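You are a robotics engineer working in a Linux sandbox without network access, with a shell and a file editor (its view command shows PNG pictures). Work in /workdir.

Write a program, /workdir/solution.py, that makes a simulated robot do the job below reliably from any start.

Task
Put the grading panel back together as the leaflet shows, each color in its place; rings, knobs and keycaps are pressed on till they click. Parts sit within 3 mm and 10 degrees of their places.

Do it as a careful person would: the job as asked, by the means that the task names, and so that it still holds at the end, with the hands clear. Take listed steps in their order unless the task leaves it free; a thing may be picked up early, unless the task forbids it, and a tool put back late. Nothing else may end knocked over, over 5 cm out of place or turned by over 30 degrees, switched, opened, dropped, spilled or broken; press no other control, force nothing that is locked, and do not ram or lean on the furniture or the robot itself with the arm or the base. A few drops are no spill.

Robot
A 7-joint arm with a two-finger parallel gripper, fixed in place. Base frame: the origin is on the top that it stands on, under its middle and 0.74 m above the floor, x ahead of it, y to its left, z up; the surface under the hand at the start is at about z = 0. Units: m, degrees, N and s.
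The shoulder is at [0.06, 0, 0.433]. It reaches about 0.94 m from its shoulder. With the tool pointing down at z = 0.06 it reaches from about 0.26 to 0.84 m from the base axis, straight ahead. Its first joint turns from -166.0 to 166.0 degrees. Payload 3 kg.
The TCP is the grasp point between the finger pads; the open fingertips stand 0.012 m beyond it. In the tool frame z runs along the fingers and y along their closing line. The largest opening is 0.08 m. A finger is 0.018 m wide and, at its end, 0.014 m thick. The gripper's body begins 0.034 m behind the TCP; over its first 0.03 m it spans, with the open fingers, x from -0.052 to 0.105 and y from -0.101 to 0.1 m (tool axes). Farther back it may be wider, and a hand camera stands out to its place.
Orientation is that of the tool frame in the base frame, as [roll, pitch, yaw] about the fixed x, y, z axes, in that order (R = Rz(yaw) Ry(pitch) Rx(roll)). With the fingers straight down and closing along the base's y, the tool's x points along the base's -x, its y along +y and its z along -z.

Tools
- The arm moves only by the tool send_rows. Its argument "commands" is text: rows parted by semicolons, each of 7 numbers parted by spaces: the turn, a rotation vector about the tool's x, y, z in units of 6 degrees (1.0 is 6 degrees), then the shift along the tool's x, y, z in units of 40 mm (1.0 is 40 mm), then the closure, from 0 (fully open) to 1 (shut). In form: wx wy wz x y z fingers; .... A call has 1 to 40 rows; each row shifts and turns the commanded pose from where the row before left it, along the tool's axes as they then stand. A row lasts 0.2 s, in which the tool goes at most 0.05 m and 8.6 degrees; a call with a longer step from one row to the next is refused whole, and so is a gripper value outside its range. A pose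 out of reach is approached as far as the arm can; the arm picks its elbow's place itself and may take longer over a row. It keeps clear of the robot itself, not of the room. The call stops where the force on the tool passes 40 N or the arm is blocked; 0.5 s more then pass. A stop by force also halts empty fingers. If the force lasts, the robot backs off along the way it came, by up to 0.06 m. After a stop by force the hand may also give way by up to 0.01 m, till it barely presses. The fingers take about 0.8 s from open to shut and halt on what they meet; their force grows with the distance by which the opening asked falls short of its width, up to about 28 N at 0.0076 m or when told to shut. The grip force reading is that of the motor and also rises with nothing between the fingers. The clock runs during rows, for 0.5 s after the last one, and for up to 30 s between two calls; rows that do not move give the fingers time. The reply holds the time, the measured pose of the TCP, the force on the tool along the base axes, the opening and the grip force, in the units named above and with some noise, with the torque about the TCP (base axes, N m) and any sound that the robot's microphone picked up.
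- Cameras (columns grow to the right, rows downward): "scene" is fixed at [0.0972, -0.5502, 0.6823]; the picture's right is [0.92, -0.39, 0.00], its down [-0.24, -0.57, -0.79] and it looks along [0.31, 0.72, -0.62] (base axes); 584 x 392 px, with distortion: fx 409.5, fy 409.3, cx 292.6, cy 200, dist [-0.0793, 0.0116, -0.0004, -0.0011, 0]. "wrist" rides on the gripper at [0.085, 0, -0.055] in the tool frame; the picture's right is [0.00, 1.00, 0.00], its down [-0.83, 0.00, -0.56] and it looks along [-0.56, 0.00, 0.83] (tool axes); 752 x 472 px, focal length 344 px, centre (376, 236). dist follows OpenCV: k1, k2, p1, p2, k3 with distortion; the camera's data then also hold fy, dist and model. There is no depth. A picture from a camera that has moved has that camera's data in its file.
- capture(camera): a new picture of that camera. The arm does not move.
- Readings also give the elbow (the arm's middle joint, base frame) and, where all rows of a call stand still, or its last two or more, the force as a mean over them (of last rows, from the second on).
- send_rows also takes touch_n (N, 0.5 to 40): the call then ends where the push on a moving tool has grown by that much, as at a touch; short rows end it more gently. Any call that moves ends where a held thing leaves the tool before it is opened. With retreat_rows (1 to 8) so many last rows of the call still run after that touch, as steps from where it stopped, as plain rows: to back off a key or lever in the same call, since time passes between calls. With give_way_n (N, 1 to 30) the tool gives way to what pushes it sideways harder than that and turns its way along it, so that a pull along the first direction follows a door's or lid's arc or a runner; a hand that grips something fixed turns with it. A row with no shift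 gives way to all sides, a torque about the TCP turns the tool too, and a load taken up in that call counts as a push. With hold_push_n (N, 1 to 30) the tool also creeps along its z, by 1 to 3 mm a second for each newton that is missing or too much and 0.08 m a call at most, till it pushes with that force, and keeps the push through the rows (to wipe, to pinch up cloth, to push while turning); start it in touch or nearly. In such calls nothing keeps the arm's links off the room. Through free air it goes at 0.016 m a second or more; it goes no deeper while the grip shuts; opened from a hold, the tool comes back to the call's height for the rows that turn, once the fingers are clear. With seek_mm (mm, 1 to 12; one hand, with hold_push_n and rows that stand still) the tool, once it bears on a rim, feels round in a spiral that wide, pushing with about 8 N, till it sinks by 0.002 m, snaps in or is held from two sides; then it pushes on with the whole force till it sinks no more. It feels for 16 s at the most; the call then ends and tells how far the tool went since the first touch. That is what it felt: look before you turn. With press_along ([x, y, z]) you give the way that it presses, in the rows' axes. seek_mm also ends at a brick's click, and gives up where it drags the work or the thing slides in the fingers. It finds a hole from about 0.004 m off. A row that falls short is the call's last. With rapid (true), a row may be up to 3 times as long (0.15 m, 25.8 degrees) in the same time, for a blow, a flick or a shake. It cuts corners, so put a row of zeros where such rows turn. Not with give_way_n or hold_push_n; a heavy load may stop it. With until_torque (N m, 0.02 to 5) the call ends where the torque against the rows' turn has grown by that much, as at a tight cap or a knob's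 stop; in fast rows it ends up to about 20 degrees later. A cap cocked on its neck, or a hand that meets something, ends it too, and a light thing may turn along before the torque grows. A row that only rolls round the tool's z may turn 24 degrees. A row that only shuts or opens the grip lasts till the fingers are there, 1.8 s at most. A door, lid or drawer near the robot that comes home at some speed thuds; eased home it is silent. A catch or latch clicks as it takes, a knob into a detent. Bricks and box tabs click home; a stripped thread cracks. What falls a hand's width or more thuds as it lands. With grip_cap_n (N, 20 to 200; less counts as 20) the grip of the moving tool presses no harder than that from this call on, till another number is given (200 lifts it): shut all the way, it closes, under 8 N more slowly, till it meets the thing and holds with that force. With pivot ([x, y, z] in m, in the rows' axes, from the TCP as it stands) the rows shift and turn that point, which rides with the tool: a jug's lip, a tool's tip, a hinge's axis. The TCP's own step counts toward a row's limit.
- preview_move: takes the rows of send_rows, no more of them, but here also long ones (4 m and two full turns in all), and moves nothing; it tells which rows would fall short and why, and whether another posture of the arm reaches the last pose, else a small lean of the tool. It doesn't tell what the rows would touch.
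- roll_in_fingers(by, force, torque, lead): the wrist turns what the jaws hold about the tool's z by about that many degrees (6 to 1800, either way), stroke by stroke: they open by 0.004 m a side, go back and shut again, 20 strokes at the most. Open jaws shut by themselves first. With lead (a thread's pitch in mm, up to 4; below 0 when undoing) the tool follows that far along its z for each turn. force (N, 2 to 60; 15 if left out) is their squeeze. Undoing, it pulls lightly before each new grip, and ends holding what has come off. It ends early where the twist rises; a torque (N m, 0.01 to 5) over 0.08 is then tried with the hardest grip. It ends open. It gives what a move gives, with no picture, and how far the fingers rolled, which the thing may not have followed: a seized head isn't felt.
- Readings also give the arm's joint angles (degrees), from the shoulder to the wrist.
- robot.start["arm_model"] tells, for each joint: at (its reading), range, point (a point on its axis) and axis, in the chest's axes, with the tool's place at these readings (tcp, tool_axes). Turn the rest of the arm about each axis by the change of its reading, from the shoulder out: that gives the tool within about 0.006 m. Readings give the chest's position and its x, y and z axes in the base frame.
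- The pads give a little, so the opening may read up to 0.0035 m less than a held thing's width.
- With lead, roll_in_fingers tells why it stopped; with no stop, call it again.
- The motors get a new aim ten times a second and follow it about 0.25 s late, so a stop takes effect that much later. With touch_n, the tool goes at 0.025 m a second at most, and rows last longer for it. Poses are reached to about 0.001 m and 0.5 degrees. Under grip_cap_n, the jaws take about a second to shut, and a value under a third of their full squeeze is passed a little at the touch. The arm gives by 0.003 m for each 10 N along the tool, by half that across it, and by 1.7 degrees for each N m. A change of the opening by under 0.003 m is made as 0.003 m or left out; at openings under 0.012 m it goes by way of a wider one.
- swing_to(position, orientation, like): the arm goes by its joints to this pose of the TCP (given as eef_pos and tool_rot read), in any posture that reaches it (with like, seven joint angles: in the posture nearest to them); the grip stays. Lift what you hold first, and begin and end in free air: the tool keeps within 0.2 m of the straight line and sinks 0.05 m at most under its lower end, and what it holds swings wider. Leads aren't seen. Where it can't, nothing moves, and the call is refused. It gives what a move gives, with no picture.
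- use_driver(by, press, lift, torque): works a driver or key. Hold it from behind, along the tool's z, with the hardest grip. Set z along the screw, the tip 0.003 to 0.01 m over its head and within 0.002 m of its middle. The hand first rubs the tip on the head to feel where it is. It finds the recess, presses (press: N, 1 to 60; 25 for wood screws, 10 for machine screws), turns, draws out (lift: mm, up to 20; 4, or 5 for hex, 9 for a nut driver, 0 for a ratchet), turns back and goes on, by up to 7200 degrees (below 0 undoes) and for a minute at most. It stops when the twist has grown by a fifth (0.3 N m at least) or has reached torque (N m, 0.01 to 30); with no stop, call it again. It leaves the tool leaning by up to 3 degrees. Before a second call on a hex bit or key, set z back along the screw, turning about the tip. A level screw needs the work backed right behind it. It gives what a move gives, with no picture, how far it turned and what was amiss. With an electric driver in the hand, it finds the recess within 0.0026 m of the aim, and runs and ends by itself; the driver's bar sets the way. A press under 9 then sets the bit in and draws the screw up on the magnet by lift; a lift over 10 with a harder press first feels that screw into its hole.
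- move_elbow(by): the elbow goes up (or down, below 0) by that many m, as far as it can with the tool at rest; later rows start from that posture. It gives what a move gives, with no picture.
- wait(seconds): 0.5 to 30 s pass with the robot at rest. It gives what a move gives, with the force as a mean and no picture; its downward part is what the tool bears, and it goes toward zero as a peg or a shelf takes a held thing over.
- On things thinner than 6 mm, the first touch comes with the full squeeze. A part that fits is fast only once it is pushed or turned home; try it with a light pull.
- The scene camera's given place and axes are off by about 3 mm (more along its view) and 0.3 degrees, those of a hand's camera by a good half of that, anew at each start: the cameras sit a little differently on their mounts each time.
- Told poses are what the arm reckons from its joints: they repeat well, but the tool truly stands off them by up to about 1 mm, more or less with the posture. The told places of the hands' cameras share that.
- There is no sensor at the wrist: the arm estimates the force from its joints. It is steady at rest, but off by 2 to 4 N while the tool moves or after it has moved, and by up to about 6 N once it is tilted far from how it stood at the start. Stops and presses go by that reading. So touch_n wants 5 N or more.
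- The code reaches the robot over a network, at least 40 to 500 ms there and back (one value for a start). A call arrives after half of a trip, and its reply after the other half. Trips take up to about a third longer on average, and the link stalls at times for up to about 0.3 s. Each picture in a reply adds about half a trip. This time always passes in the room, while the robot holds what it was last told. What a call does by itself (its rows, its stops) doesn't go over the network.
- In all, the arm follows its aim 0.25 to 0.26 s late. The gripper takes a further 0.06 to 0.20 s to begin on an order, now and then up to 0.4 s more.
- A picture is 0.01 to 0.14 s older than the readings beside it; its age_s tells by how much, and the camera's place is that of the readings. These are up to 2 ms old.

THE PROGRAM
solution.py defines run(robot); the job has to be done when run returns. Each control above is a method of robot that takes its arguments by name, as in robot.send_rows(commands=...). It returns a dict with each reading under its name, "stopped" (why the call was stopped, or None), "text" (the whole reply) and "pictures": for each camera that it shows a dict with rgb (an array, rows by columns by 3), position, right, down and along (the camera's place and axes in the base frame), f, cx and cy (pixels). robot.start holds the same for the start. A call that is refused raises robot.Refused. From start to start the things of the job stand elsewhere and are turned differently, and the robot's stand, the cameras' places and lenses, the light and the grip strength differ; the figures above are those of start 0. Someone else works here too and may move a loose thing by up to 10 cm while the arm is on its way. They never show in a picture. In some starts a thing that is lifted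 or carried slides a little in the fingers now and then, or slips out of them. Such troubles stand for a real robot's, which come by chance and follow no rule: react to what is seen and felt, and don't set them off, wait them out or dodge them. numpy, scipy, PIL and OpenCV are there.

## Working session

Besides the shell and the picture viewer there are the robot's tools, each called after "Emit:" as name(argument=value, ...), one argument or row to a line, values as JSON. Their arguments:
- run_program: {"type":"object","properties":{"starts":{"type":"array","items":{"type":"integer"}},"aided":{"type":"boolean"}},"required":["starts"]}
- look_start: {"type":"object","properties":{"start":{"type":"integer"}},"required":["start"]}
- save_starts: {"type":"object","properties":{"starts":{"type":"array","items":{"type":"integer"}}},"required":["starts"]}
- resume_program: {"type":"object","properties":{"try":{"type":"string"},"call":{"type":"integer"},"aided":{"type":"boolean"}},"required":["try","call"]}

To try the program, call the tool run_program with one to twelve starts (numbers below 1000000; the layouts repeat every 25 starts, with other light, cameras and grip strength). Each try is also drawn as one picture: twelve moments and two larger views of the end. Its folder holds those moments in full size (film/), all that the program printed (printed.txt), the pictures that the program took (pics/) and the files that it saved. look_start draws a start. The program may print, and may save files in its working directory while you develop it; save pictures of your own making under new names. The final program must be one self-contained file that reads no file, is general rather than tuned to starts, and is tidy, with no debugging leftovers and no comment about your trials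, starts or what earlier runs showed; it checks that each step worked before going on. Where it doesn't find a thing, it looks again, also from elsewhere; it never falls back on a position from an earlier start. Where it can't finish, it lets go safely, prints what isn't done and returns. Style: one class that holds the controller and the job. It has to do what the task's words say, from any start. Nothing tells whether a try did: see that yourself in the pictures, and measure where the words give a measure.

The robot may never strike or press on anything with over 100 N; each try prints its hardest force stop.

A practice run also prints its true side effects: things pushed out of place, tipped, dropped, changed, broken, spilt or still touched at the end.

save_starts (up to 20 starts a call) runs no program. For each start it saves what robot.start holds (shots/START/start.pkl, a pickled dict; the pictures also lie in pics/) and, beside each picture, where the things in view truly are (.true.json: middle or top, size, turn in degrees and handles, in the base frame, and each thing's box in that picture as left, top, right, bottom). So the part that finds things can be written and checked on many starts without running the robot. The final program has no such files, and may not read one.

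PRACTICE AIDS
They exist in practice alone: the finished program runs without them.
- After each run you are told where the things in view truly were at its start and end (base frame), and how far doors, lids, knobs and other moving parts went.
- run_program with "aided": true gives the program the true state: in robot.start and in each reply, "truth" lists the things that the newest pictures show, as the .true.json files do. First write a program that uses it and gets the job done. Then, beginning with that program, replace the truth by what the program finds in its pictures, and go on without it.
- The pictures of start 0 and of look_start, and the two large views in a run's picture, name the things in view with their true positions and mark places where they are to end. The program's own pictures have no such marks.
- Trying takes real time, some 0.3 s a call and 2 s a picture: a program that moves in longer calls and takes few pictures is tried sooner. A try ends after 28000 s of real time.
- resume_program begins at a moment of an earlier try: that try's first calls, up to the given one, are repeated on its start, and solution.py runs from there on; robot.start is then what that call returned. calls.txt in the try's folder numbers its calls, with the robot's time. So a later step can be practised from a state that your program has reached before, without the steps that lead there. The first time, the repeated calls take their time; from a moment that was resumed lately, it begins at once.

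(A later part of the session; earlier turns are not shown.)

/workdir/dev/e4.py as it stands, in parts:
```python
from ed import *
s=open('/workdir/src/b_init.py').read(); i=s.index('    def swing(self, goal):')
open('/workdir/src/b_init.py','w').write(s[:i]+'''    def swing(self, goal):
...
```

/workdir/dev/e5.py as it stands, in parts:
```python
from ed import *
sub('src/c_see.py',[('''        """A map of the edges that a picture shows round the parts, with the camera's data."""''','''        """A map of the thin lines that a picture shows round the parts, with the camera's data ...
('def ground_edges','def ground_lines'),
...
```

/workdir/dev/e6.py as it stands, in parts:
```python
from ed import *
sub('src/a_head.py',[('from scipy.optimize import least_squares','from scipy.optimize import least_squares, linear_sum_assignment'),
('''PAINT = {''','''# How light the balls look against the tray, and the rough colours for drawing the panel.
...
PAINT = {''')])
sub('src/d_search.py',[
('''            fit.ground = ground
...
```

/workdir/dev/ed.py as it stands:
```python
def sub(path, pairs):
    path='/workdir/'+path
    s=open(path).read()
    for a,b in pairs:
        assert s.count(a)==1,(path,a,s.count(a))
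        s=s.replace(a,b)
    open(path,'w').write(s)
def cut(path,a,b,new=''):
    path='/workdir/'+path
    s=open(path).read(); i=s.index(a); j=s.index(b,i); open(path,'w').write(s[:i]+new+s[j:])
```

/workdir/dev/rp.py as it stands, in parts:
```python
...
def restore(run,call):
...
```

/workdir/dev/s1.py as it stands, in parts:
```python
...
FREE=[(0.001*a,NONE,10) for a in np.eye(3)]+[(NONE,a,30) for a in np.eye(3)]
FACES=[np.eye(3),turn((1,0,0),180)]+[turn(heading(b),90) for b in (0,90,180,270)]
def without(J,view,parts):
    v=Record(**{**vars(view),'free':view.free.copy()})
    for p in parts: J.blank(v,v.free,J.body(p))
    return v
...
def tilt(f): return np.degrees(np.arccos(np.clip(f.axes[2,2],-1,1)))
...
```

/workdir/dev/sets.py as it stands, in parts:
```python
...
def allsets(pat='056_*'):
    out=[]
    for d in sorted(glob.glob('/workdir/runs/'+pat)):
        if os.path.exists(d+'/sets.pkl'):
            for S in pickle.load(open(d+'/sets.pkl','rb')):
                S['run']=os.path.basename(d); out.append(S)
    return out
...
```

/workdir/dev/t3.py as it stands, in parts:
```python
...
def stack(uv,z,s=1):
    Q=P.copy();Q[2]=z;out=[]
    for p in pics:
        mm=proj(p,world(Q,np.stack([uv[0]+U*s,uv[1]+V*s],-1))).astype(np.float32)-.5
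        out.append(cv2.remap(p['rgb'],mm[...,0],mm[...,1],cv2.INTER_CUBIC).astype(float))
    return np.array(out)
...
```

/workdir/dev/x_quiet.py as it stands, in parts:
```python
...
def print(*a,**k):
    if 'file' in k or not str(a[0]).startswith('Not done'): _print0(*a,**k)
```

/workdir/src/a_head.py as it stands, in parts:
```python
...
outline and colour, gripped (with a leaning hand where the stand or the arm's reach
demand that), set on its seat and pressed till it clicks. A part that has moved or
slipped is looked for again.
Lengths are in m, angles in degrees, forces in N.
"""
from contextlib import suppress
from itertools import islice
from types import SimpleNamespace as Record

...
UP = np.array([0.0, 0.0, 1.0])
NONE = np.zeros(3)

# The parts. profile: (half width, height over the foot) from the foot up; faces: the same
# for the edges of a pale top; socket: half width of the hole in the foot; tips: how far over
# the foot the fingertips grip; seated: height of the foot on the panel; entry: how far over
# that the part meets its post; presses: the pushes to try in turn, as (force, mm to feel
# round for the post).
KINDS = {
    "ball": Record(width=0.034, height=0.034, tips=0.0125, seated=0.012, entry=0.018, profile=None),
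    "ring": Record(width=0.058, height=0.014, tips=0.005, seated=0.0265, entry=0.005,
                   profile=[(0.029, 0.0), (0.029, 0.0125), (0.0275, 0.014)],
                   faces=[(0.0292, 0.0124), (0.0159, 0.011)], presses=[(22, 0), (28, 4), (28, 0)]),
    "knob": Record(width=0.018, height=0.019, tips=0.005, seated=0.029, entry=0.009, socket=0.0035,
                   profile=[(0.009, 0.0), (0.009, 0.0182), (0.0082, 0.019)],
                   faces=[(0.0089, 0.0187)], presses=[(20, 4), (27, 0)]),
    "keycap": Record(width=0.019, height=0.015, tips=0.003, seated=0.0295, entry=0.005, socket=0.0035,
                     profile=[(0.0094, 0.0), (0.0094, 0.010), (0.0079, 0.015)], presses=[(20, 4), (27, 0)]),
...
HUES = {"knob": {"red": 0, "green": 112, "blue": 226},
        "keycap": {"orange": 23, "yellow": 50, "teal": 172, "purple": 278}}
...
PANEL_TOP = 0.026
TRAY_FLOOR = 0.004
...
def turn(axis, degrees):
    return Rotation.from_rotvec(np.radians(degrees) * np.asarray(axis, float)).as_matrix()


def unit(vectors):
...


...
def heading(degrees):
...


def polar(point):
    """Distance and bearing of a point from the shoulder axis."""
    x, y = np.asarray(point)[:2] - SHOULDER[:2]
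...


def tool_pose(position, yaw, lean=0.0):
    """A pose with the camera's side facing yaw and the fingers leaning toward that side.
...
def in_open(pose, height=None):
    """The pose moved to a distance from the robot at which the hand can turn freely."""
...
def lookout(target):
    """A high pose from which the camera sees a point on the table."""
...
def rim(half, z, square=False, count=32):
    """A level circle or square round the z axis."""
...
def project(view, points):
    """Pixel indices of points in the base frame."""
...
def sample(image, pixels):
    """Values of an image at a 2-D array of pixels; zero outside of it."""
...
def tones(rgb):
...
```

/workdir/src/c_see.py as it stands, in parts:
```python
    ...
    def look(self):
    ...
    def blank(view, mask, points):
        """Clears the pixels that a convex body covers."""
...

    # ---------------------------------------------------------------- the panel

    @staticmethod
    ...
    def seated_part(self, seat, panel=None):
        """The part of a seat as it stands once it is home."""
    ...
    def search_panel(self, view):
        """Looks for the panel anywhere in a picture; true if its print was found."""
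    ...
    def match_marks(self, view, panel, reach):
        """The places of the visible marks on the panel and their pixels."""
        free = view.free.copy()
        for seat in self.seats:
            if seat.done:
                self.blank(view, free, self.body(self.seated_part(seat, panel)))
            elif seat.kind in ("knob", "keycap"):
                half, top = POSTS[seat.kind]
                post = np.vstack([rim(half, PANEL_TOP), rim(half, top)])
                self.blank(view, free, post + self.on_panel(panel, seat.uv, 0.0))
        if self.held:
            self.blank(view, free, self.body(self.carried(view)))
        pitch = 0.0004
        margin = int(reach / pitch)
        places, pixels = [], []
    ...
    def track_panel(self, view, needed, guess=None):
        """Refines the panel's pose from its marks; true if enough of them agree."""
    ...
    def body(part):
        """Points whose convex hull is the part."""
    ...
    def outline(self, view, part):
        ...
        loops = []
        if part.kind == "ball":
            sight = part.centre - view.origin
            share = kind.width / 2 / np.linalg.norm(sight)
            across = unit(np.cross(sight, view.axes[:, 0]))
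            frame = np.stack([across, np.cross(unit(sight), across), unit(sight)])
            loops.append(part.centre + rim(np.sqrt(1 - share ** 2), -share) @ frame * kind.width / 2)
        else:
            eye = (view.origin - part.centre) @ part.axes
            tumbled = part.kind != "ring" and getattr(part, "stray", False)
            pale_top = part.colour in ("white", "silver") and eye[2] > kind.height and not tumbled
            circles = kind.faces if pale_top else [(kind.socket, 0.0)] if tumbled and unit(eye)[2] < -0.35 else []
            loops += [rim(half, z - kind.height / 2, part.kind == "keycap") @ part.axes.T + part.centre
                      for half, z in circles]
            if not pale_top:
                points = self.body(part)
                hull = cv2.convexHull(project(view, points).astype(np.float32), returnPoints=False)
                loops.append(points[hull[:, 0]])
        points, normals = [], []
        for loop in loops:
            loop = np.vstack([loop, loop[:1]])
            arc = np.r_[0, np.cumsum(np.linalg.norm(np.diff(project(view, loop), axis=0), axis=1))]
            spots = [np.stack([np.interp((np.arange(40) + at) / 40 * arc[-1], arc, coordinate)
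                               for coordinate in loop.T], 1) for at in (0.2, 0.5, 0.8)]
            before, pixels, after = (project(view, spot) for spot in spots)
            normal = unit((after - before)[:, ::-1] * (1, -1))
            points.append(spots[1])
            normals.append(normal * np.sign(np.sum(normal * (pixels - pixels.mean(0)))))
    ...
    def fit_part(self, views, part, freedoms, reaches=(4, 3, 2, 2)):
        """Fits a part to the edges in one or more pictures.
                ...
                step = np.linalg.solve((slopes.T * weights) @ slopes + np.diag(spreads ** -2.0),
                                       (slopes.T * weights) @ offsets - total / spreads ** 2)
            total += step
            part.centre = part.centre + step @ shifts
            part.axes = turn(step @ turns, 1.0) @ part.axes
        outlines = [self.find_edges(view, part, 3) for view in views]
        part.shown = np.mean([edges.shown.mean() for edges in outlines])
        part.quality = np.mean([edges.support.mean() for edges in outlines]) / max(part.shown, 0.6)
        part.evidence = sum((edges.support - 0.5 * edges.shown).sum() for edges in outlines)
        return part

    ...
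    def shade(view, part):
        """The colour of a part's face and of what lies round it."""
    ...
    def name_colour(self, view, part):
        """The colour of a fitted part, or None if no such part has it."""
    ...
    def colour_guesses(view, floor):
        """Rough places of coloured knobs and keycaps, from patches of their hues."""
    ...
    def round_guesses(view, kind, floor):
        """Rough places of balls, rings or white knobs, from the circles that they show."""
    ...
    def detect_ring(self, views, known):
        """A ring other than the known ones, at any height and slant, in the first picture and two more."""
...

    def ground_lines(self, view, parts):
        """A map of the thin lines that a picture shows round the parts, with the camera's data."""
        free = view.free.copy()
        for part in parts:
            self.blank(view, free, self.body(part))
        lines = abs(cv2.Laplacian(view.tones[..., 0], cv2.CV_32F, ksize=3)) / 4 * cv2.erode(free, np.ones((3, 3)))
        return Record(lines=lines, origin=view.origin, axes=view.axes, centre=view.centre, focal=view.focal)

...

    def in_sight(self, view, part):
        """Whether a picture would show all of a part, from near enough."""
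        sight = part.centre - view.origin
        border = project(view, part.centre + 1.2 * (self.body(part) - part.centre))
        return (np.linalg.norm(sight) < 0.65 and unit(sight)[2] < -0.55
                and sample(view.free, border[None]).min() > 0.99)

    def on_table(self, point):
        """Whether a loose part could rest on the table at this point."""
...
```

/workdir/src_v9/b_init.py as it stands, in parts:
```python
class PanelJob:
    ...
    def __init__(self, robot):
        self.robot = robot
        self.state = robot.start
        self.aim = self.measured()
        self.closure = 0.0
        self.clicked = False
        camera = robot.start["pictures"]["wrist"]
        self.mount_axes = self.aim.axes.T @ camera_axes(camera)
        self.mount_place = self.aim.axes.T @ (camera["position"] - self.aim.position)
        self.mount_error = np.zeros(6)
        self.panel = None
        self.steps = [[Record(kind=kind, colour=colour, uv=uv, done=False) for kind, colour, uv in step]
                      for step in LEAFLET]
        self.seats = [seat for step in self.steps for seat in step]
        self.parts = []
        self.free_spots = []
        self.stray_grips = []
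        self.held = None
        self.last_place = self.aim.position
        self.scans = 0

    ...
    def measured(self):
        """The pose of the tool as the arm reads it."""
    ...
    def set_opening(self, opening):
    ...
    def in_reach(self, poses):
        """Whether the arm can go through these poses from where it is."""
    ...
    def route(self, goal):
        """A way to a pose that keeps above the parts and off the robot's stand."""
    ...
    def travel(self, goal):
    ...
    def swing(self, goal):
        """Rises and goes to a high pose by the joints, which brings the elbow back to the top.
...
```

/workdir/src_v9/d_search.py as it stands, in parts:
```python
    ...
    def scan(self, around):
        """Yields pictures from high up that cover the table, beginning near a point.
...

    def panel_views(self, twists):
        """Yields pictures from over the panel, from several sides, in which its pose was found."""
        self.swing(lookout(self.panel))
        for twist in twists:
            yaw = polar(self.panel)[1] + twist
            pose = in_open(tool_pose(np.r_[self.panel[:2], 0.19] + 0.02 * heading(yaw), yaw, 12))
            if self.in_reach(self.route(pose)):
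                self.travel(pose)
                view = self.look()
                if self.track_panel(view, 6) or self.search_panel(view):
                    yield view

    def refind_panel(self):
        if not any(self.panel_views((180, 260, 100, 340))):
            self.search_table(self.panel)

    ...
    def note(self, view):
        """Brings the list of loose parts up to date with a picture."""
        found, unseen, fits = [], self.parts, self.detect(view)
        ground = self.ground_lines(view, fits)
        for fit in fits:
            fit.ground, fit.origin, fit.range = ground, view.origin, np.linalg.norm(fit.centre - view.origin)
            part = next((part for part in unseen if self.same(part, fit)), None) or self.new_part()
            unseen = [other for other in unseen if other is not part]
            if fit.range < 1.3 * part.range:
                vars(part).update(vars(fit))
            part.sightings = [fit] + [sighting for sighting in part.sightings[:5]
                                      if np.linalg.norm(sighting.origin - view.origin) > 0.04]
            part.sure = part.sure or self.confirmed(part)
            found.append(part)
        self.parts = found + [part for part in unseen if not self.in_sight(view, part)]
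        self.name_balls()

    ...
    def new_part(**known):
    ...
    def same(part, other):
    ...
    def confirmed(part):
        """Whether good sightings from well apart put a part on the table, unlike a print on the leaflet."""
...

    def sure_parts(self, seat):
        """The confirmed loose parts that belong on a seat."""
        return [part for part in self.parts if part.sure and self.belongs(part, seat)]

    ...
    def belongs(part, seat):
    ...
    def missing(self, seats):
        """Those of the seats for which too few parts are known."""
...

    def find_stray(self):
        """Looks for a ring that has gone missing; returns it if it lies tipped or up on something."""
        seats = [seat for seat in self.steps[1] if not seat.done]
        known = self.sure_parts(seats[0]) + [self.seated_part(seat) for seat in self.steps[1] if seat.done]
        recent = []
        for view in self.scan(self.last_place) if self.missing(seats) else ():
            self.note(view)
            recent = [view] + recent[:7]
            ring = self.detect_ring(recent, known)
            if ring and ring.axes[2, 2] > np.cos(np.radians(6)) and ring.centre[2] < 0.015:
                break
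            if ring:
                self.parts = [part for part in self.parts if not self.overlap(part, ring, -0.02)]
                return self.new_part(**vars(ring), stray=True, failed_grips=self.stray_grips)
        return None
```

View /workdir/dev/a.jpg

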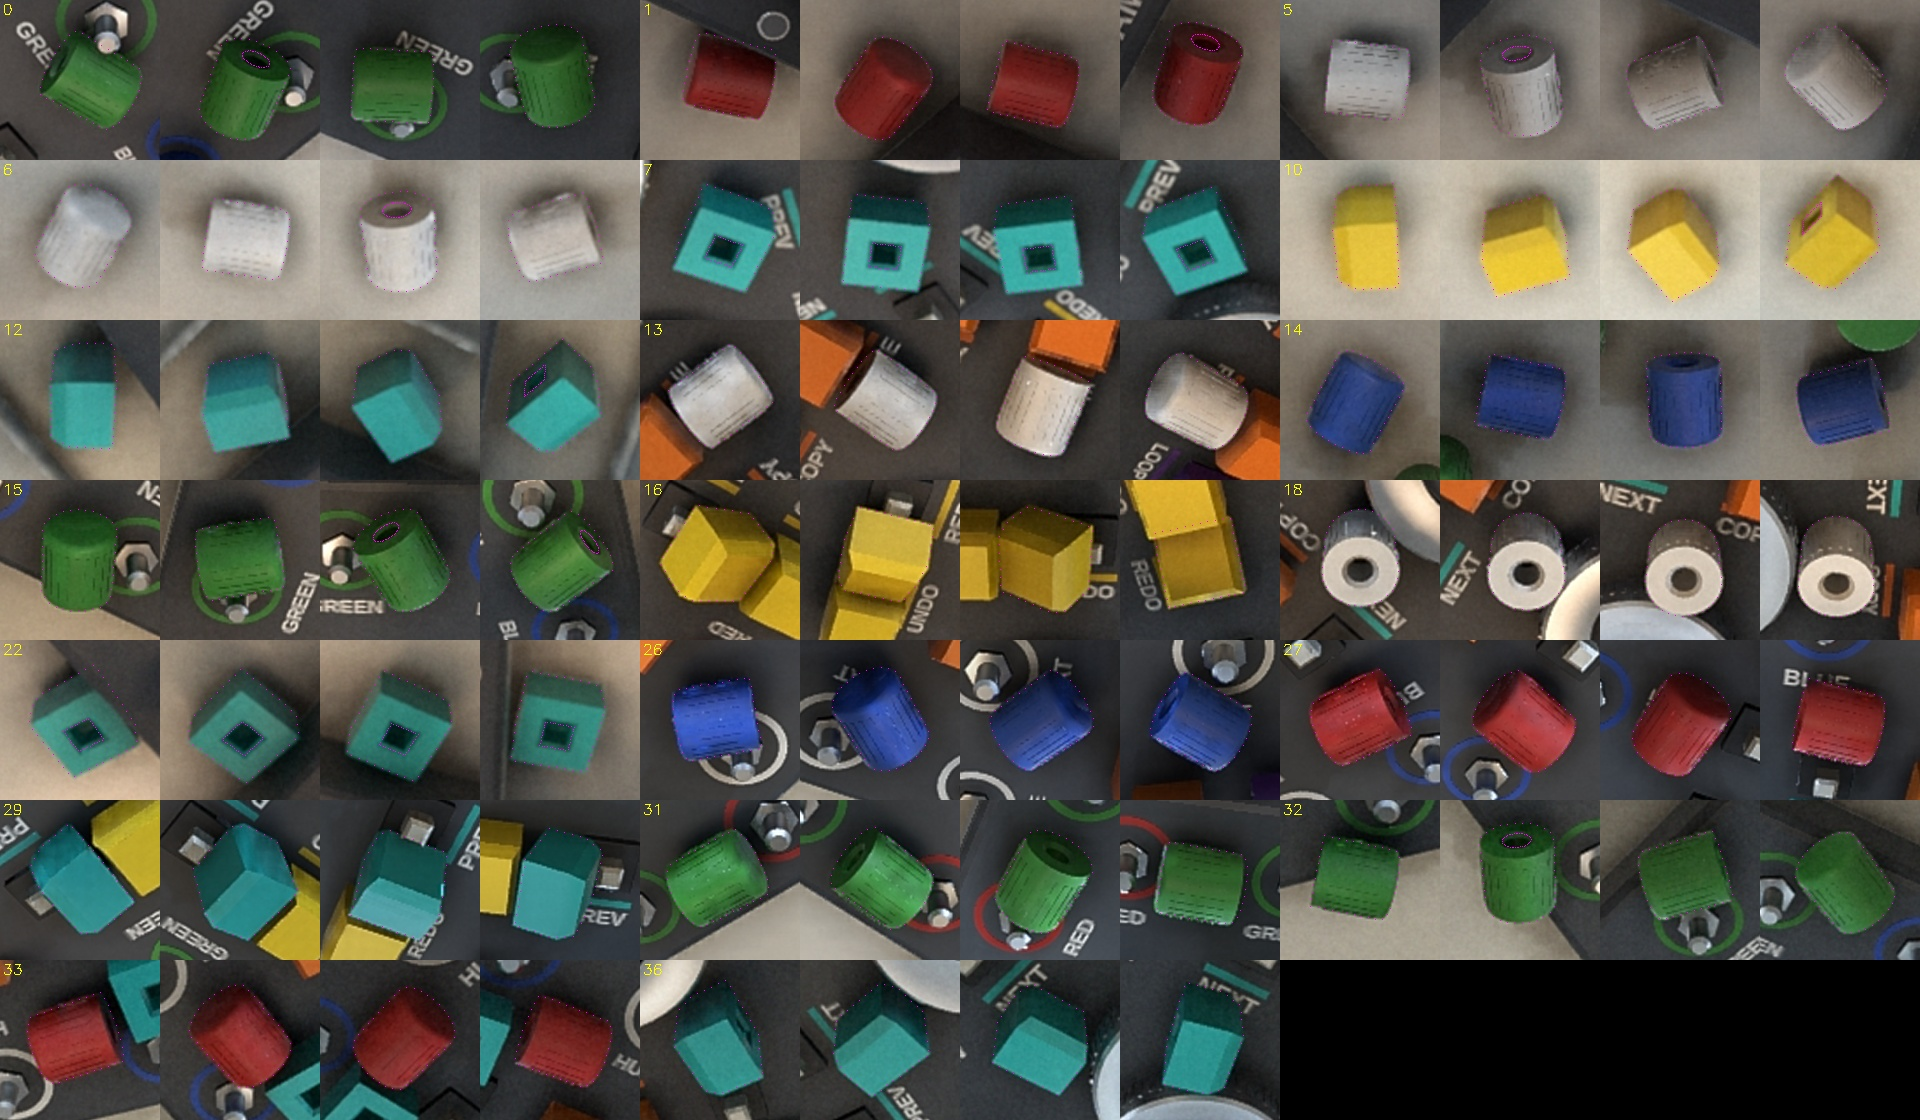

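```bash
cd /workdir/dev; python3 - <<'EOF'
from ed import *
sub('src/a_head.py',[
("""# The parts. profile: (half width, height over the foot) from the foot up; faces: the same
# for the edges of a pale top; socket: half width of the hole in the foot; tips: how far over
# the foot the fingertips grip; seated: height of the foot on the panel; entry: how far over
# that the part meets its post; presses: the pushes to try in turn, as (force, mm to feel
# round for the post).
""","""# The parts. profile: (half width, height over the foot) from the foot up; faces: the same
# for the edges of a pale top; tips: how far over the foot the fingertips grip; seated:
# height of the foot on the panel; entry: how far over that the part meets its post;
# presses: the pushes to try in turn, as (force, mm to feel round for the post).
"""),(" entry=0.009, socket=0.0035,"," entry=0.009,"),(" entry=0.005, socket=0.0035,"," entry=0.005,")])
cut('src/c_see.py',"            eye = (view.origin - part.centre) @ part.axes\n","        points, normals = [], []\n","""            top_seen = (view.origin - part.centre) @ part.axes[:, 2] > kind.height
            if top_seen and (part.kind == "ring" or (part.colour == "white" and not getattr(part, "stray", False))):
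                loops += [rim(half, z - kind.height / 2) @ part.axes.T + part.centre for half, z in kind.faces]
            else:
                points = self.body(part)
                hull = cv2.convexHull(project(view, points).astype(np.float32), returnPoints=False)
                loops.append(points[hull[:, 0]])
""")
sub('src/c_see.py',[("""        part.evidence = sum((edges.support - 0.5 * edges.shown).sum() for edges in outlines)
""","")])
EOF
cat > s2.py <<'EOF'
from sets import *
from s1 import FREE,FACES,without,tilt
def dark(J,views,part,sign):
    out=[]
    h=KINDS[part.kind].height/2
    for v in views:
        c=sign*unit(v.origin-part.centre-sign*h*part.axes[:,2])@part.axes[:,2]
        px=[project(v,rim(r,sign*h,count=16)@part.axes.T+part.centre) for r in (.001,.0022,.0055,.0065)]
        px=np.stack(px)
        if c>.15 and sample(v.free,px).mean()>.9:
            t=sample(v.tones,px)[...,0]; out.append('%.2f:%.2f'%(c,np.median(t[2:])-np.median(t[:2])))
    return ' '.join(out)
D=[]
for i,S in enumerate([S for S in allsets() if S['truth']]):
    t=S['truth']; V=[]
    for c in S['near']:
        J,v,s=restore(S['run'],c); V.append(without(J,v,[J.seated_part(x) for x in J.seats if x.done]))
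    c=np.array(t['centre'])
    def best(starts,centre,reaches):
        return sorted((J.fit_part(V,Record(kind=S['kind'],colour=S['colour'],centre=centre,axes=a,stray=True),FREE,reaches) for a in starts),key=lambda f:-f.quality)
    f=best([turn(UP,y)@turn((0,1,0),t) for y in range(0,180,30) for t in (0,45,90,135)],c,(12,8,5,3,2))[0]
    F=best([f.axes@a for a in FACES],f.centre,(6,4,3,2,2)); f=F[0]
    alt=[g for g in F if g.axes[:,2]@f.axes[:,2]<-.7]
    print(i,t['name'],t['tilt'],'fit %.0f q %.2f alt %.2f'%(tilt(f),f.quality,alt[0].quality),'foot',dark(J,V,f,-1),'| top',dark(J,V,f,1))
    D.append((i,S,V,f,J))
pickle.dump([(i,f) for i,S,V,f,J in D],open('s2.pkl','wb'))
# profile of the knob
K=[(V,f if i not in () else f,J) for i,S,V,f,J in D if S['kind']=='knob' and S['truth']['tilt']>80]
for prof in ([(.009,0),(.009,.0182),(.0082,.019)],[(.009,0),(.009,.017),(.008,.019)],[(.0092,0),(.0088,.018),(.008,.019)],[(.0091,0),(.0091,.015),(.0086,.018),(.0078,.019)],[(.0093,0),(.0087,.0175),(.0075,.019)],[(.0091,0),(.009,.0175),(.0078,.019)]):
    KINDS['knob'].profile=prof; Q=[]
    for V,f,J in K:
        q=[J.fit_part(V,Record(kind='knob',colour=f.colour,centre=f.centre,axes=f.axes@a,stray=True),FREE,(4,3,2,2)).quality for a in FACES[:2]]; Q.append(q)
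    Q=np.array(Q); print(prof,'%.3f'%Q.max(1).mean(),np.round(100*(Q[:,0]-Q[:,1])).astype(int))
EOF
python3 s2.py
```

```text
0 green knob 88 fit 88 q 0.84 alt 0.79 foot 0.22:0.03 0.45:0.33 | top 0.51:-0.03
1 red knob 88 fit 88 q 0.74 alt 0.71 foot 0.46:0.43 | top 0.47:-0.03
2 yellow keycap 0 fit 0 q 0.75 alt 0.67 foot  | top 0.82:0.02 0.81:-0.00 0.81:-0.01 0.81:-0.00
3 white knob 0 fit 179 q 0.77 alt 0.75 foot 0.82:0.00 0.82:0.01 0.81:-0.00 0.81:-0.00 | top 
4 yellow keycap 0 fit 0 q 0.86 alt 0.74 foot  | top 0.82:0.00 0.82:-0.00 0.81:0.00 0.82:0.01
5 white knob 88 fit 88 q 0.76 alt 0.75 foot 0.47:0.05 0.15:0.19 | top 0.40:0.02
6 white knob 88 fit 89 q 0.72 alt 0.69 foot 0.49:0.20 | top 0.48:-0.05
7 teal keycap 180 fit 180 q 0.87 alt 0.71 foot 0.82:1.23 0.81:1.26 0.82:1.08 0.82:1.00 | top 
8 green knob 0 fit 0 q 0.90 alt 0.89 foot  | top 0.82:-0.03 0.81:0.01
9 white knob 0 fit 1 q 0.88 alt 0.88 foot  | top 0.82:-0.00 0.81:-0.01 0.81:0.00
10 yellow keycap 90 fit 90 q 0.85 alt 0.63 foot 0.32:0.47 | top 0.49:-0.03 0.27:-0.01
11 white knob 0 fit 179 q 0.78 alt 0.78 foot 0.83:0.00 0.81:0.01 0.80:-0.01 0.81:-0.01 | top 
12 teal keycap 90 fit 90 q 0.85 alt 0.59 foot 0.36:0.32 | top 0.50:-0.00 0.22:-0.01
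13 white knob 88 fit 88 q 0.85 alt 0.82 foot 0.16:0.38 | top 0.38:0.10
14 blue knob 88 fit 89 q 0.77 alt 0.75 foot 0.27:0.24 | top 0.17:0.02
15 green knob 88 fit 88 q 0.87 alt 0.84 foot 0.42:0.22 0.28:0.17 | top 0.55:-0.03
16 yellow keycap 33 fit 33 q 0.76 alt 0.65 foot  | top 0.67:0.02 0.99:-0.05
17 white knob 0 fit 179 q 0.77 alt 0.77 foot 0.90:-0.00 0.90:0.00 0.89:0.00 0.80:-0.00 | top 
18 white knob 180 fit 0 q 0.92 alt 0.90 foot  | top 0.90:1.16 0.80:1.01
19 teal keycap 0 fit 178 q 0.75 alt 0.74 foot 0.82:-0.01 0.84:-0.01 0.84:-0.01 0.83:0.00 | top 
20 blue knob 0 fit 0 q 0.87 alt 0.87 foot  | top 0.83:-0.01 0.82:-0.05 0.82:-0.01 0.82:0.01
21 white knob 0 fit 1 q 0.75 alt 0.74 foot  | top 0.82:-0.00 0.82:-0.00
22 teal keycap 180 fit 179 q 0.77 alt 0.70 foot 0.83:0.92 0.82:1.03 0.82:0.99 0.82:0.87 | top 
23 white knob 0 fit 1 q 0.74 alt 0.73 foot  | top 0.82:0.01 0.83:-0.01 0.82:-0.00 0.81:-0.01
24 red knob 0 fit 1 q 0.87 alt 0.86 foot  | top 0.82:-0.01 0.81:-0.00 0.82:-0.00
25 yellow keycap 0 fit 1 q 0.76 alt 0.72 foot  | top 0.82:-0.00 0.83:-0.00 0.83:0.00 0.83:0.00
26 blue knob 88 fit 88 q 0.78 alt 0.74 foot 0.24:0.07 | top 0.48:0.05 0.32:0.04
27 red knob 90 fit 90 q 0.82 alt 0.79 foot 0.20:-0.11 | top 0.34:0.08 0.42:0.01
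28 white knob 0 fit 178 q 0.74 alt 0.74 foot 0.80:-0.00 0.83:-0.00 0.83:0.00 0.82:0.00 | top 
29 teal keycap 72 fit 73 q 0.79 alt 0.59 foot  | top 0.54:-0.00 0.70:0.01
30 white knob 0 fit 1 q 0.77 alt 0.77 foot  | top 0.81:-0.00 0.83:-0.00 0.83:-0.00 0.82:-0.01
31 green knob 90 fit 91 q 0.77 alt 0.75 foot 0.32:0.01 0.44:0.14 | top 0.23:-0.04
32 green knob 88 fit 87 q 0.87 alt 0.77 foot 0.46:0.32 | top 0.46:0.02
33 red knob 90 fit 89 q 0.85 alt 0.81 foot  | top 0.41:-0.01 0.40:0.05
34 white knob 0 fit 2 q 0.80 alt 0.78 foot  | top 0.83:0.01 0.82:-0.00 0.80:0.00 0.80:-0.00
35 white knob 0 fit 0 q 0.81 alt 0.81 foot  | top 0.82:0.00 0.80:0.00 0.81:0.00 0.82:-0.00
36 teal keycap 90 fit 90 q 0.90 alt 0.68 foot 0.22:0.04 | top 0.36:-0.03 0.44:0.01
37 blue knob 0 fit 1 q 0.94 alt 0.94 foot  | top 0.82:-0.01 0.80:-0.01
[(0.009, 0), (0.009, 0.0182), (0.0082, 0.019)] 0.814 [ 6  2  2  2  3  3  3  0  4  4  3 10  6]
[(0.009, 0), (0.009, 0.017), (0.008, 0.019)] 0.817 [ 9  7  2  6  3  5  6  2  6  6  4 12  8]
[(0.0092, 0), (0.0088, 0.018), (0.008, 0.019)] 0.810 [ 9  5  4  9  5  5  8  0  5  4  3 14 12]
[(0.0091, 0), (0.0091, 0.015), (0.0086, 0.018), (0.0078, 0.019)] 0.829 [ 9  8  4  7  5  7  8  1  6  8  3 13 11]
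[(0.0093, 0), (0.0087, 0.0175), (0.0075, 0.019)] 0.782 [ 9  7  7 10  3  8 11  3  7  9  5 16 13]
[(0.0091, 0), (0.009, 0.0175), (0.0078, 0.019)] 0.828 [ 9  8  7  7  5  6  8  1  5  7  3 14  8]
```

```bash
cd /workdir/dev; python3 - <<'EOF'
from ed import *
sub('src/a_head.py',[("profile=[(0.009, 0.0), (0.009, 0.0182), (0.0082, 0.019)]","profile=[(0.009, 0.0), (0.009, 0.0175), (0.0078, 0.019)]")])
EOF
cat > s3.py <<'EOF'
from sets import *
from s1 import FREE,without,tilt
def cands(J,views,kind,colour,last):
    out=[]
    for floor in (0.002,PANEL_TOP):
        G=J.colour_guesses(views[0],floor) if colour in HUES.get(kind,()) else J.round_guesses(views[0],kind,floor)
        for g,*_ in G:
            if (g.kind,g.colour)!=(kind,colour) or J.on_table(g.centre)!=(floor<.01) or np.linalg.norm((g.centre-last)[:2])>.35: continue
            seeing=[v for v in views if unit(g.centre-v.origin)[2]<-.55 and sample(v.free,project(v,g.centre)[None,None])>.99]
            if len(seeing)<3: continue
            starts=[turn(UP,y)@turn((0,1,0),t) for y,t in ((0,0),(45,0),(0,90),(45,90),(90,90),(135,90))]
            f=max((J.fit_part(seeing,Record(kind=kind,colour=colour,centre=g.centre,axes=a,stray=True),FREE,(4,3,2,2)) for a in starts),key=lambda f:f.quality)
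            f.n=len(seeing); f.light=np.median([J.shade(v,f)[0].mean()/max(1,J.shade(v,f)[1].mean()) for v in seeing]); f.names=[J.name_colour(v,f) for v in seeing]
            out.append(f)
    return sorted(out,key=lambda f:-f.quality)
if __name__=='__main__':
  sets=[S for S in allsets() if S['truth']]
  for i,S in enumerate(sets):
    t=S['truth']; V=[]; c=np.array(t['centre'])
    for k in S['high']:
        J,v,s=restore(S['run'],k)
        others=[Record(kind=T['kind'],centre=np.array(T['truth']['centre']),axes=np.eye(3)) for T in sets[:i] if T['run']==S['run']]
        V.append(without(J,v,[J.seated_part(x) for x in J.seats if x.done]+[p for p in J.parts if p.sure and np.linalg.norm(p.centre-c)>.012]+others))
    t0=time.time(); res=[]
    for n in (3,4):
        F=cands(J,V[:n][::-1],S['kind'],S['colour'],S['last'])
        good=[f for f in F if np.linalg.norm(f.centre-c)<.008]; bad=[f for f in F if np.linalg.norm(f.centre-c)>=.008]
        res.append('good '+(' %.2f/%.2f L%.1f'%(good[0].quality,good[0].shown,good[0].light) if good else '-----')+' bad '+' '.join('%.2f z%.0f L%.1f d%.0f'%(f.quality,f.centre[2]*1e3,f.light,1e3*np.linalg.norm(f.centre-c)) for f in bad[:2] if f.quality>.4))
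    print(i,t['name'],t['tilt'],int(c[2]*1e3),' | '.join(res),'%.1fs'%(time.time()-t0))
EOF
python3 s3.py
```

```text
0 green knob 88 35 good  0.79/1.00 L1.3 bad  | good  0.75/1.00 L1.2 bad  0.3s
1 red knob 88 9 good  0.70/1.00 L0.6 bad  | good ----- bad 0.57 z31 L1.1 d201 0.2s
2 yellow keycap 0 8 good  0.70/0.83 L1.1 bad  | good  0.70/1.00 L1.1 bad  0.3s
3 white knob 0 14 good ----- bad 0.54 z20 L0.3 d226 | good  0.82/0.56 L1.5 bad 0.78 z31 L2.0 d207 0.61 z14 L1.1 d257 1.1s
4 yellow keycap 0 34 good  0.84/1.00 L2.2 bad  | good  0.80/0.92 L2.2 bad  0.3s
5 white knob 88 9 good  0.57/1.00 L1.2 bad 0.57 z10 L0.3 d232 0.52 z6 L0.7 d112 | good  0.57/1.00 L1.2 bad 0.68 z6 L0.6 d184 0.66 z7 L0.5 d129 1.5s
6 white knob 88 9 good  0.56/1.00 L1.1 bad 0.56 z33 L1.5 d106 0.56 z34 L1.4 d127 | good  0.52/1.00 L1.2 bad 0.57 z27 L1.7 d116 0.54 z30 L1.9 d99 1.5s
7 teal keycap 180 34 good ----- bad  | good  0.70/1.00 L1.8 bad  0.2s
8 green knob 0 36 good  0.60/0.82 L1.3 bad  | good  0.64/0.89 L1.4 bad  0.2s
9 white knob 0 36 good ----- bad 0.75 z34 L1.1 d180 0.67 z6 L0.6 d371 | good ----- bad 0.60 z27 L2.1 d175 0.59 z27 L1.9 d150 1.9s
10 yellow keycap 90 10 good  0.68/1.00 L0.8 bad  | good  0.55/1.00 L0.8 bad  0.2s
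11 white knob 0 14 good  0.60/1.00 L1.4 bad 0.60 z28 L1.6 d257 0.50 z26 L0.7 d210 | good ----- bad 0.58 z35 L1.9 d258 0.50 z37 L1.2 d255 1.1s
12 teal keycap 90 10 good  0.67/1.00 L1.2 bad  | good  0.64/1.00 L1.2 bad  0.2s
13 white knob 88 35 good  0.83/0.72 L3.4 bad 0.64 z7 L0.9 d330 0.57 z34 L1.5 d78 | good ----- bad 0.55 z33 L1.5 d94 0.51 z8 L0.7 d239 1.3s
14 blue knob 88 13 good  0.83/0.85 L0.6 bad  | good  0.84/0.89 L0.6 bad  0.3s
15 green knob 88 35 good  0.84/1.00 L1.0 bad  | good  0.85/1.00 L1.0 bad  0.2s
16 yellow keycap 33 38 good  0.76/0.77 L1.8 bad 0.47 z18 L0.6 d320 | good  0.64/0.82 L1.8 bad  0.4s
17 white knob 0 14 good  0.72/1.00 L1.4 bad 0.81 z34 L1.5 d220 0.68 z32 L2.2 d242 | good  0.66/1.00 L1.4 bad 0.60 z6 L0.7 d172 0.53 z34 L1.7 d224 1.4s
18 white knob 180 36 good  0.87/0.72 L3.3 bad 0.59 z33 L2.1 d133 0.56 z36 L1.1 d73 | good  0.85/0.73 L3.2 bad 0.50 z34 L1.2 d138 0.45 z10 L0.7 d227 1.3s
19 teal keycap 0 12 good  0.69/1.00 L0.9 bad  | good  0.68/1.00 L1.0 bad  0.2s
20 blue knob 0 36 good ----- bad  | good  0.82/0.94 L1.5 bad  0.2s
21 white knob 0 36 good ----- bad 0.55 z34 L1.8 d122 0.53 z35 L1.2 d143 | good ----- bad 0.50 z31 L1.7 d139 0.49 z2 L0.8 d290 1.0s
22 teal keycap 180 8 good ----- bad  | good  0.74/1.00 L0.8 bad  0.2s
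23 white knob 0 10 good  0.78/0.71 L1.5 bad 0.61 z30 L1.6 d194 0.57 z31 L1.7 d213 | good  0.74/0.72 L1.5 bad 0.50 z36 L1.5 d196 0.45 z24 L1.1 d241 1.0s
24 red knob 0 36 good  0.69/0.75 L1.0 bad  | good  0.74/0.78 L1.0 bad 0.64 z28 L1.2 d176 0.3s
25 yellow keycap 0 34 good ----- bad  | good  0.75/0.85 L2.0 bad  0.2s
26 blue knob 88 35 good  0.81/1.00 L1.6 bad  | good  0.82/1.00 L1.6 bad  0.3s
27 red knob 90 35 good  0.78/1.00 L1.5 bad  | good  0.74/1.00 L1.4 bad 0.59 z30 L1.3 d102 0.3s
28 white knob 0 14 good  0.77/1.00 L1.4 bad 0.79 z15 L0.8 d171 0.69 z28 L0.8 d414 | good  0.75/1.00 L1.4 bad 0.70 z14 L0.8 d171 0.58 z34 L0.9 d350 1.3s
29 teal keycap 72 37 good  0.76/0.64 L1.9 bad 0.85 z7 L0.8 d225 | good  0.60/0.71 L1.7 bad  0.3s
30 white knob 0 14 good ----- bad 0.78 z13 L1.5 d45 0.73 z12 L0.7 d179 | good ----- bad 0.72 z14 L1.5 d45 0.65 z10 L0.8 d178 1.6s
31 green knob 90 35 good ----- bad  | good  0.85/1.00 L1.3 bad  0.2s
32 green knob 88 35 good  0.85/1.00 L0.9 bad 0.52 z20 L0.7 d16 | good  0.84/1.00 L0.9 bad  0.3s
33 red knob 90 35 good  0.83/1.00 L1.2 bad 0.66 z32 L1.2 d108 | good  0.82/1.00 L1.2 bad 0.63 z28 L1.3 d112 0.4s
34 white knob 0 14 good  0.69/1.00 L1.5 bad 0.57 z20 L0.3 d198 0.53 z22 L1.4 d179 | good  0.63/1.00 L1.6 bad 0.67 z37 L1.9 d218 0.65 z34 L1.4 d171 1.5s
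35 white knob 0 14 good  0.86/1.00 L1.5 bad 0.42 z38 L1.8 d192 | good  0.84/1.00 L1.6 bad 0.58 z19 L0.4 d213 0.53 z19 L0.6 d102 1.1s
36 teal keycap 90 36 good  0.70/0.94 L2.0 bad 0.83 z36 L2.0 d52 | good  0.53/0.94 L2.0 bad 0.83 z37 L1.9 d51 0.4s
37 blue knob 0 36 good ----- bad  | good ----- bad  0.2s
```

```bash
cd /workdir/dev; python3 - <<'EOF'
from ed import *
sub('src/a_head.py',[
("from itertools import islice\n","from itertools import chain, islice\n"),
("""demand that), set on its seat and pressed till it clicks. A part that has moved or
slipped is looked for again.
""","""demand that), set on its seat and pressed till it clicks. A part that has moved or
slipped is looked for again; one that has fallen over is first stood up on a tray.
"""),
])
sub('src/b_init.py',[
("        self.stray_grips = []\n","        self.fallen = set()\n        self.stray_grips = []\n"),
("""                self.aim = self.measured()
                self.held, self.last_place""","""                self.aim = self.measured()
                self.doubt(self.held)
                self.held, self.last_place"""),
])
sub('src/c_see.py',[
("""    # ---------------------------------------------------------------- the panel
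""","""    def without(self, view, parts):
        \"\"\"A picture with these parts blanked out.\"\"\"
        view = Record(**{**vars(view), "free": view.free.copy()})
        for part in parts:
            self.blank(view, view.free, self.body(part))
        return view

    # ---------------------------------------------------------------- the panel
"""),
("""        free = view.free.copy()
        for part in parts:
            self.blank(view, free, self.body(part))
        lines = abs(cv2.Laplacian(view.tones[..., 0], cv2.CV_32F, ksize=3)) / 4 * cv2.erode(free, np.ones((3, 3)))
""","""        free = cv2.erode(self.without(view, parts).free, np.ones((3, 3)))
        lines = abs(cv2.Laplacian(view.tones[..., 0], cv2.CV_32F, ksize=3)) / 4 * free
"""),
("""    def ground_lines(self""","""    def fit_poses(self, views, part, poses, reaches):
        \"\"\"Fits of a knob or keycap that may lie any way up, one from each of these first guesses at its axes.\"\"\"
        freedoms = [(0.001 * axis, NONE, 10) for axis in np.eye(3)] + [(NONE, axis, 30) for axis in np.eye(3)]
        return [self.fit_part(views, Record(**{**vars(part), "axes": axes, "stray": True}), freedoms, reaches)
                for axes in poses]

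    def detect_fallen(self, views, seat):
        \"\"\"Yields what may be a seat's part on the table or the panel, in the first picture and two more.\"\"\"
        poses = [np.eye(3), turn(UP, 45)] + [turn(UP, yaw) @ turn((0, 1, 0), 90) for yaw in range(0, 180, 45)]
        for floor in (TRAY_FLOOR, PANEL_TOP):
            guesses = (self.round_guesses(views[0], seat.kind, floor) if seat.colour == "white"
                       else self.colour_guesses(views[0], floor))
            for guess, *_ in guesses:
                seeing = [view for view in views if self.in_sight(view, guess, 0.0)]
                if (self.belongs(guess, seat) and len(seeing) > 2
                        and self.on_table(guess.centre) == (floor == TRAY_FLOOR)):
                    fit = max(self.fit_poses(seeing, guess, poses, (5, 3, 2, 2)), key=lambda fit: fit.quality)
                    if self.rests(seeing, fit, 0.5):
                        yield fit

    def rests(self, views, part, least_quality):
        \"\"\"Whether a fit shows a part of the right colour that lies on the table or the panel.\"\"\"
        floor = 0.0 if self.on_table(part.centre) else PANEL_TOP
        return (part.quality > least_quality and 0.003 < part.centre[2] - floor < 0.03
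                and np.mean([self.name_colour(view, part) == part.colour for view in views]) > 0.4)

    @staticmethod
    def socket_sign(views, part):
        \"\"\"Above zero if a fitted part shows the dark hole in its foot, below if it should and does not.\"\"\"
        foot = np.stack([rim(radius, -KINDS[part.kind].height / 2) for radius in (0.001, 0.0022, 0.0055, 0.0065)])
        foot = foot @ part.axes.T + part.centre
        signs = [(0.25, 0.0)]
        for view in views:
            facing, pixels = unit(foot[0, 0] - view.origin) @ part.axes[:, 2], project(view, foot)
            if sample(view.free, pixels).mean() > 0.9:
                hole, face = np.median(sample(view.tones, pixels)[..., 0].reshape(2, -1), axis=1)
                signs.append((facing, face - hole - 0.3 * facing ** 2))
        return max(signs)[1]

    def fit_fallen(self, views, rough):
        \"\"\"How a knob or keycap lies, from close pictures: first its outline, then which face is its foot.\"\"\"
        poses = [turn(UP, yaw) @ turn((0, 1, 0), tilt) for yaw in range(0, 180, 30) for tilt in range(0, 180, 45)]
        part = max(self.fit_poses(views, rough, poses, (12, 8, 5, 3, 2)), key=lambda fit: fit.quality)
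        flips = [np.eye(3), turn((1, 0, 0), 180)] + [turn(heading(side), 90) for side in range(0, 360, 90)]
        return max(self.fit_poses(views, part, [part.axes @ flip for flip in flips], (6, 4, 3, 2, 2)),
                   key=lambda fit: fit.quality + 0.4 * self.socket_sign(views, fit))

    def ground_lines(self"""),
("""    def in_sight(self, view, part):
        \"\"\"Whether a picture would show all of a part, from near enough.\"\"\"
        sight = part.centre - view.origin
        border = project(view, part.centre + 1.2 * (self.body(part) - part.centre))
""","""    def in_sight(self, view, part, share=1.2):
        \"\"\"Whether a picture would show that share of a part's width, from near enough.\"\"\"
        sight = part.centre - view.origin
        border = project(view, part.centre + share * (self.body(part) - part.centre))
"""),
])
cut('src/d_search.py',"    def panel_views(self","    def refind_panel",'''    def views_round(self, point, height, twists=(100, 180, 260, 340)):
        """Yields pictures of a point from several sides, with the hand at a height over it."""
        for twist in twists:
            yaw = polar(point)[1] + twist
            pose = in_open(tool_pose(np.r_[point[:2], height] + 0.02 * heading(yaw), yaw, 12))
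            if self.in_reach(self.route(pose)):
                self.travel(pose)
                yield self.look()

    def panel_views(self, twists):
        """Yields pictures from over the panel in which its pose was found."""
        self.swing(lookout(self.panel))
        for view in self.views_round(self.panel, 0.19, twists):
            if self.track_panel(view, 6) or self.search_panel(view):
                yield view

''')
sub('src/d_search.py',[
("""            part.sure = part.sure or self.confirmed(part)
""","""            part.sure = part.sure or (self.confirmed(part) and (part.kind, part.colour) not in self.fallen)
"""),
("""    def sure_parts(self, seat):""","""    def doubt(self, part):
        \"\"\"From now on, a knob or keycap like this one that turns up counts only after a close look.\"\"\"
        if part.kind in HUES:
            self.fallen.add((part.kind, part.colour))

    def sure_parts(self, seat):"""),
])
s=open('/workdir/src/d_search.py').read(); s=s[:s.index("    def find_stray(self)")]+'''    def find_ring(self, seat):
        """Looks for a ring that has gone missing; returns it if it lies tipped or up on something."""
        known = self.sure_parts(seat) + [self.seated_part(other) for other in self.steps[1] if other.done]
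        recent = []
        for view in self.scan(self.last_place):
            self.note(view)
            recent = [view] + recent[:7]
            ring = self.detect_ring(recent, known)
            if ring:
                return None if self.stands(ring) else ring
        return None

    def find_fallen(self, seat):
        """Looks for a knob or keycap round the place where it was lost, then farther off; returns how it lies."""
        known = [part for part in self.parts if part.sure] + [self.seated_part(other)
                                                              for other in self.seats if other.done]
        recent, tried = [], []
        self.swing(lookout(self.last_place))
        self.set_opening(0.0)
        for view in chain(self.views_round(self.last_place, 0.19), self.scan(self.last_place)):
            recent = [self.without(view, known)] + recent[:7]
            for rough in sorted(self.detect_fallen(recent, seat), key=lambda fit: -fit.quality):
                if len(tried) < 8 and not any(self.same(rough, other) for other in tried):
                    tried.append(rough)
                    views = [self.without(near, known) for near in self.views_round(rough.centre, 0.10)
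                             if self.in_sight(near, rough, 0.0)]
                    part = len(views) > 1 and self.fit_fallen(views, rough)
                    if part and self.rests(views, part, 0.62):
                        return part
        self.fallen.discard((seat.kind, seat.colour))
        return None

    def stands(self, part):
        """Whether a part stands upright on the table or a tray."""
        return part.axes[2, 2] > np.cos(np.radians(6)) and part.centre[2] - KINDS[part.kind].height / 2 < 0.008

    def find_stray(self, seat):
        """Looks for a seat's part if one is missing; returns it if it cannot be taken the usual way."""
        if not self.missing([other for other in self.seats if self.belongs(other, seat) and not other.done]):
            return None
        if seat.kind == "ring":
            fit = self.find_ring(seat)
        else:
            fit = (seat.kind, seat.colour) in self.fallen and self.find_fallen(seat)
        if not fit:
            return None
        self.parts = [part for part in self.parts if not self.same(part, fit)]
        self.last_place = fit.centre
        if not self.stands(fit):
            return self.new_part(**{**vars(fit), "stray": True, "failed_grips": self.stray_grips})
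        axes = turn(UP, np.degrees(np.arctan2(fit.axes[1, 0], fit.axes[0, 0])))
        self.parts.append(self.new_part(kind=fit.kind, colour=fit.colour, centre=fit.centre, axes=axes, sure=True))
        return None

'''
open('/workdir/src/d_search.py','w').write(s)
EOF
cd ..; python3 - <<'EOF'
import numpy as np
# the old rule for what is dropped from the list when a stray ring is found
print(0.4*(0.058+0.058)-0.02, 0.4*(0.058+0.018)-0.02)
EOF
```

```text
0.026400000000000003 0.0104
```

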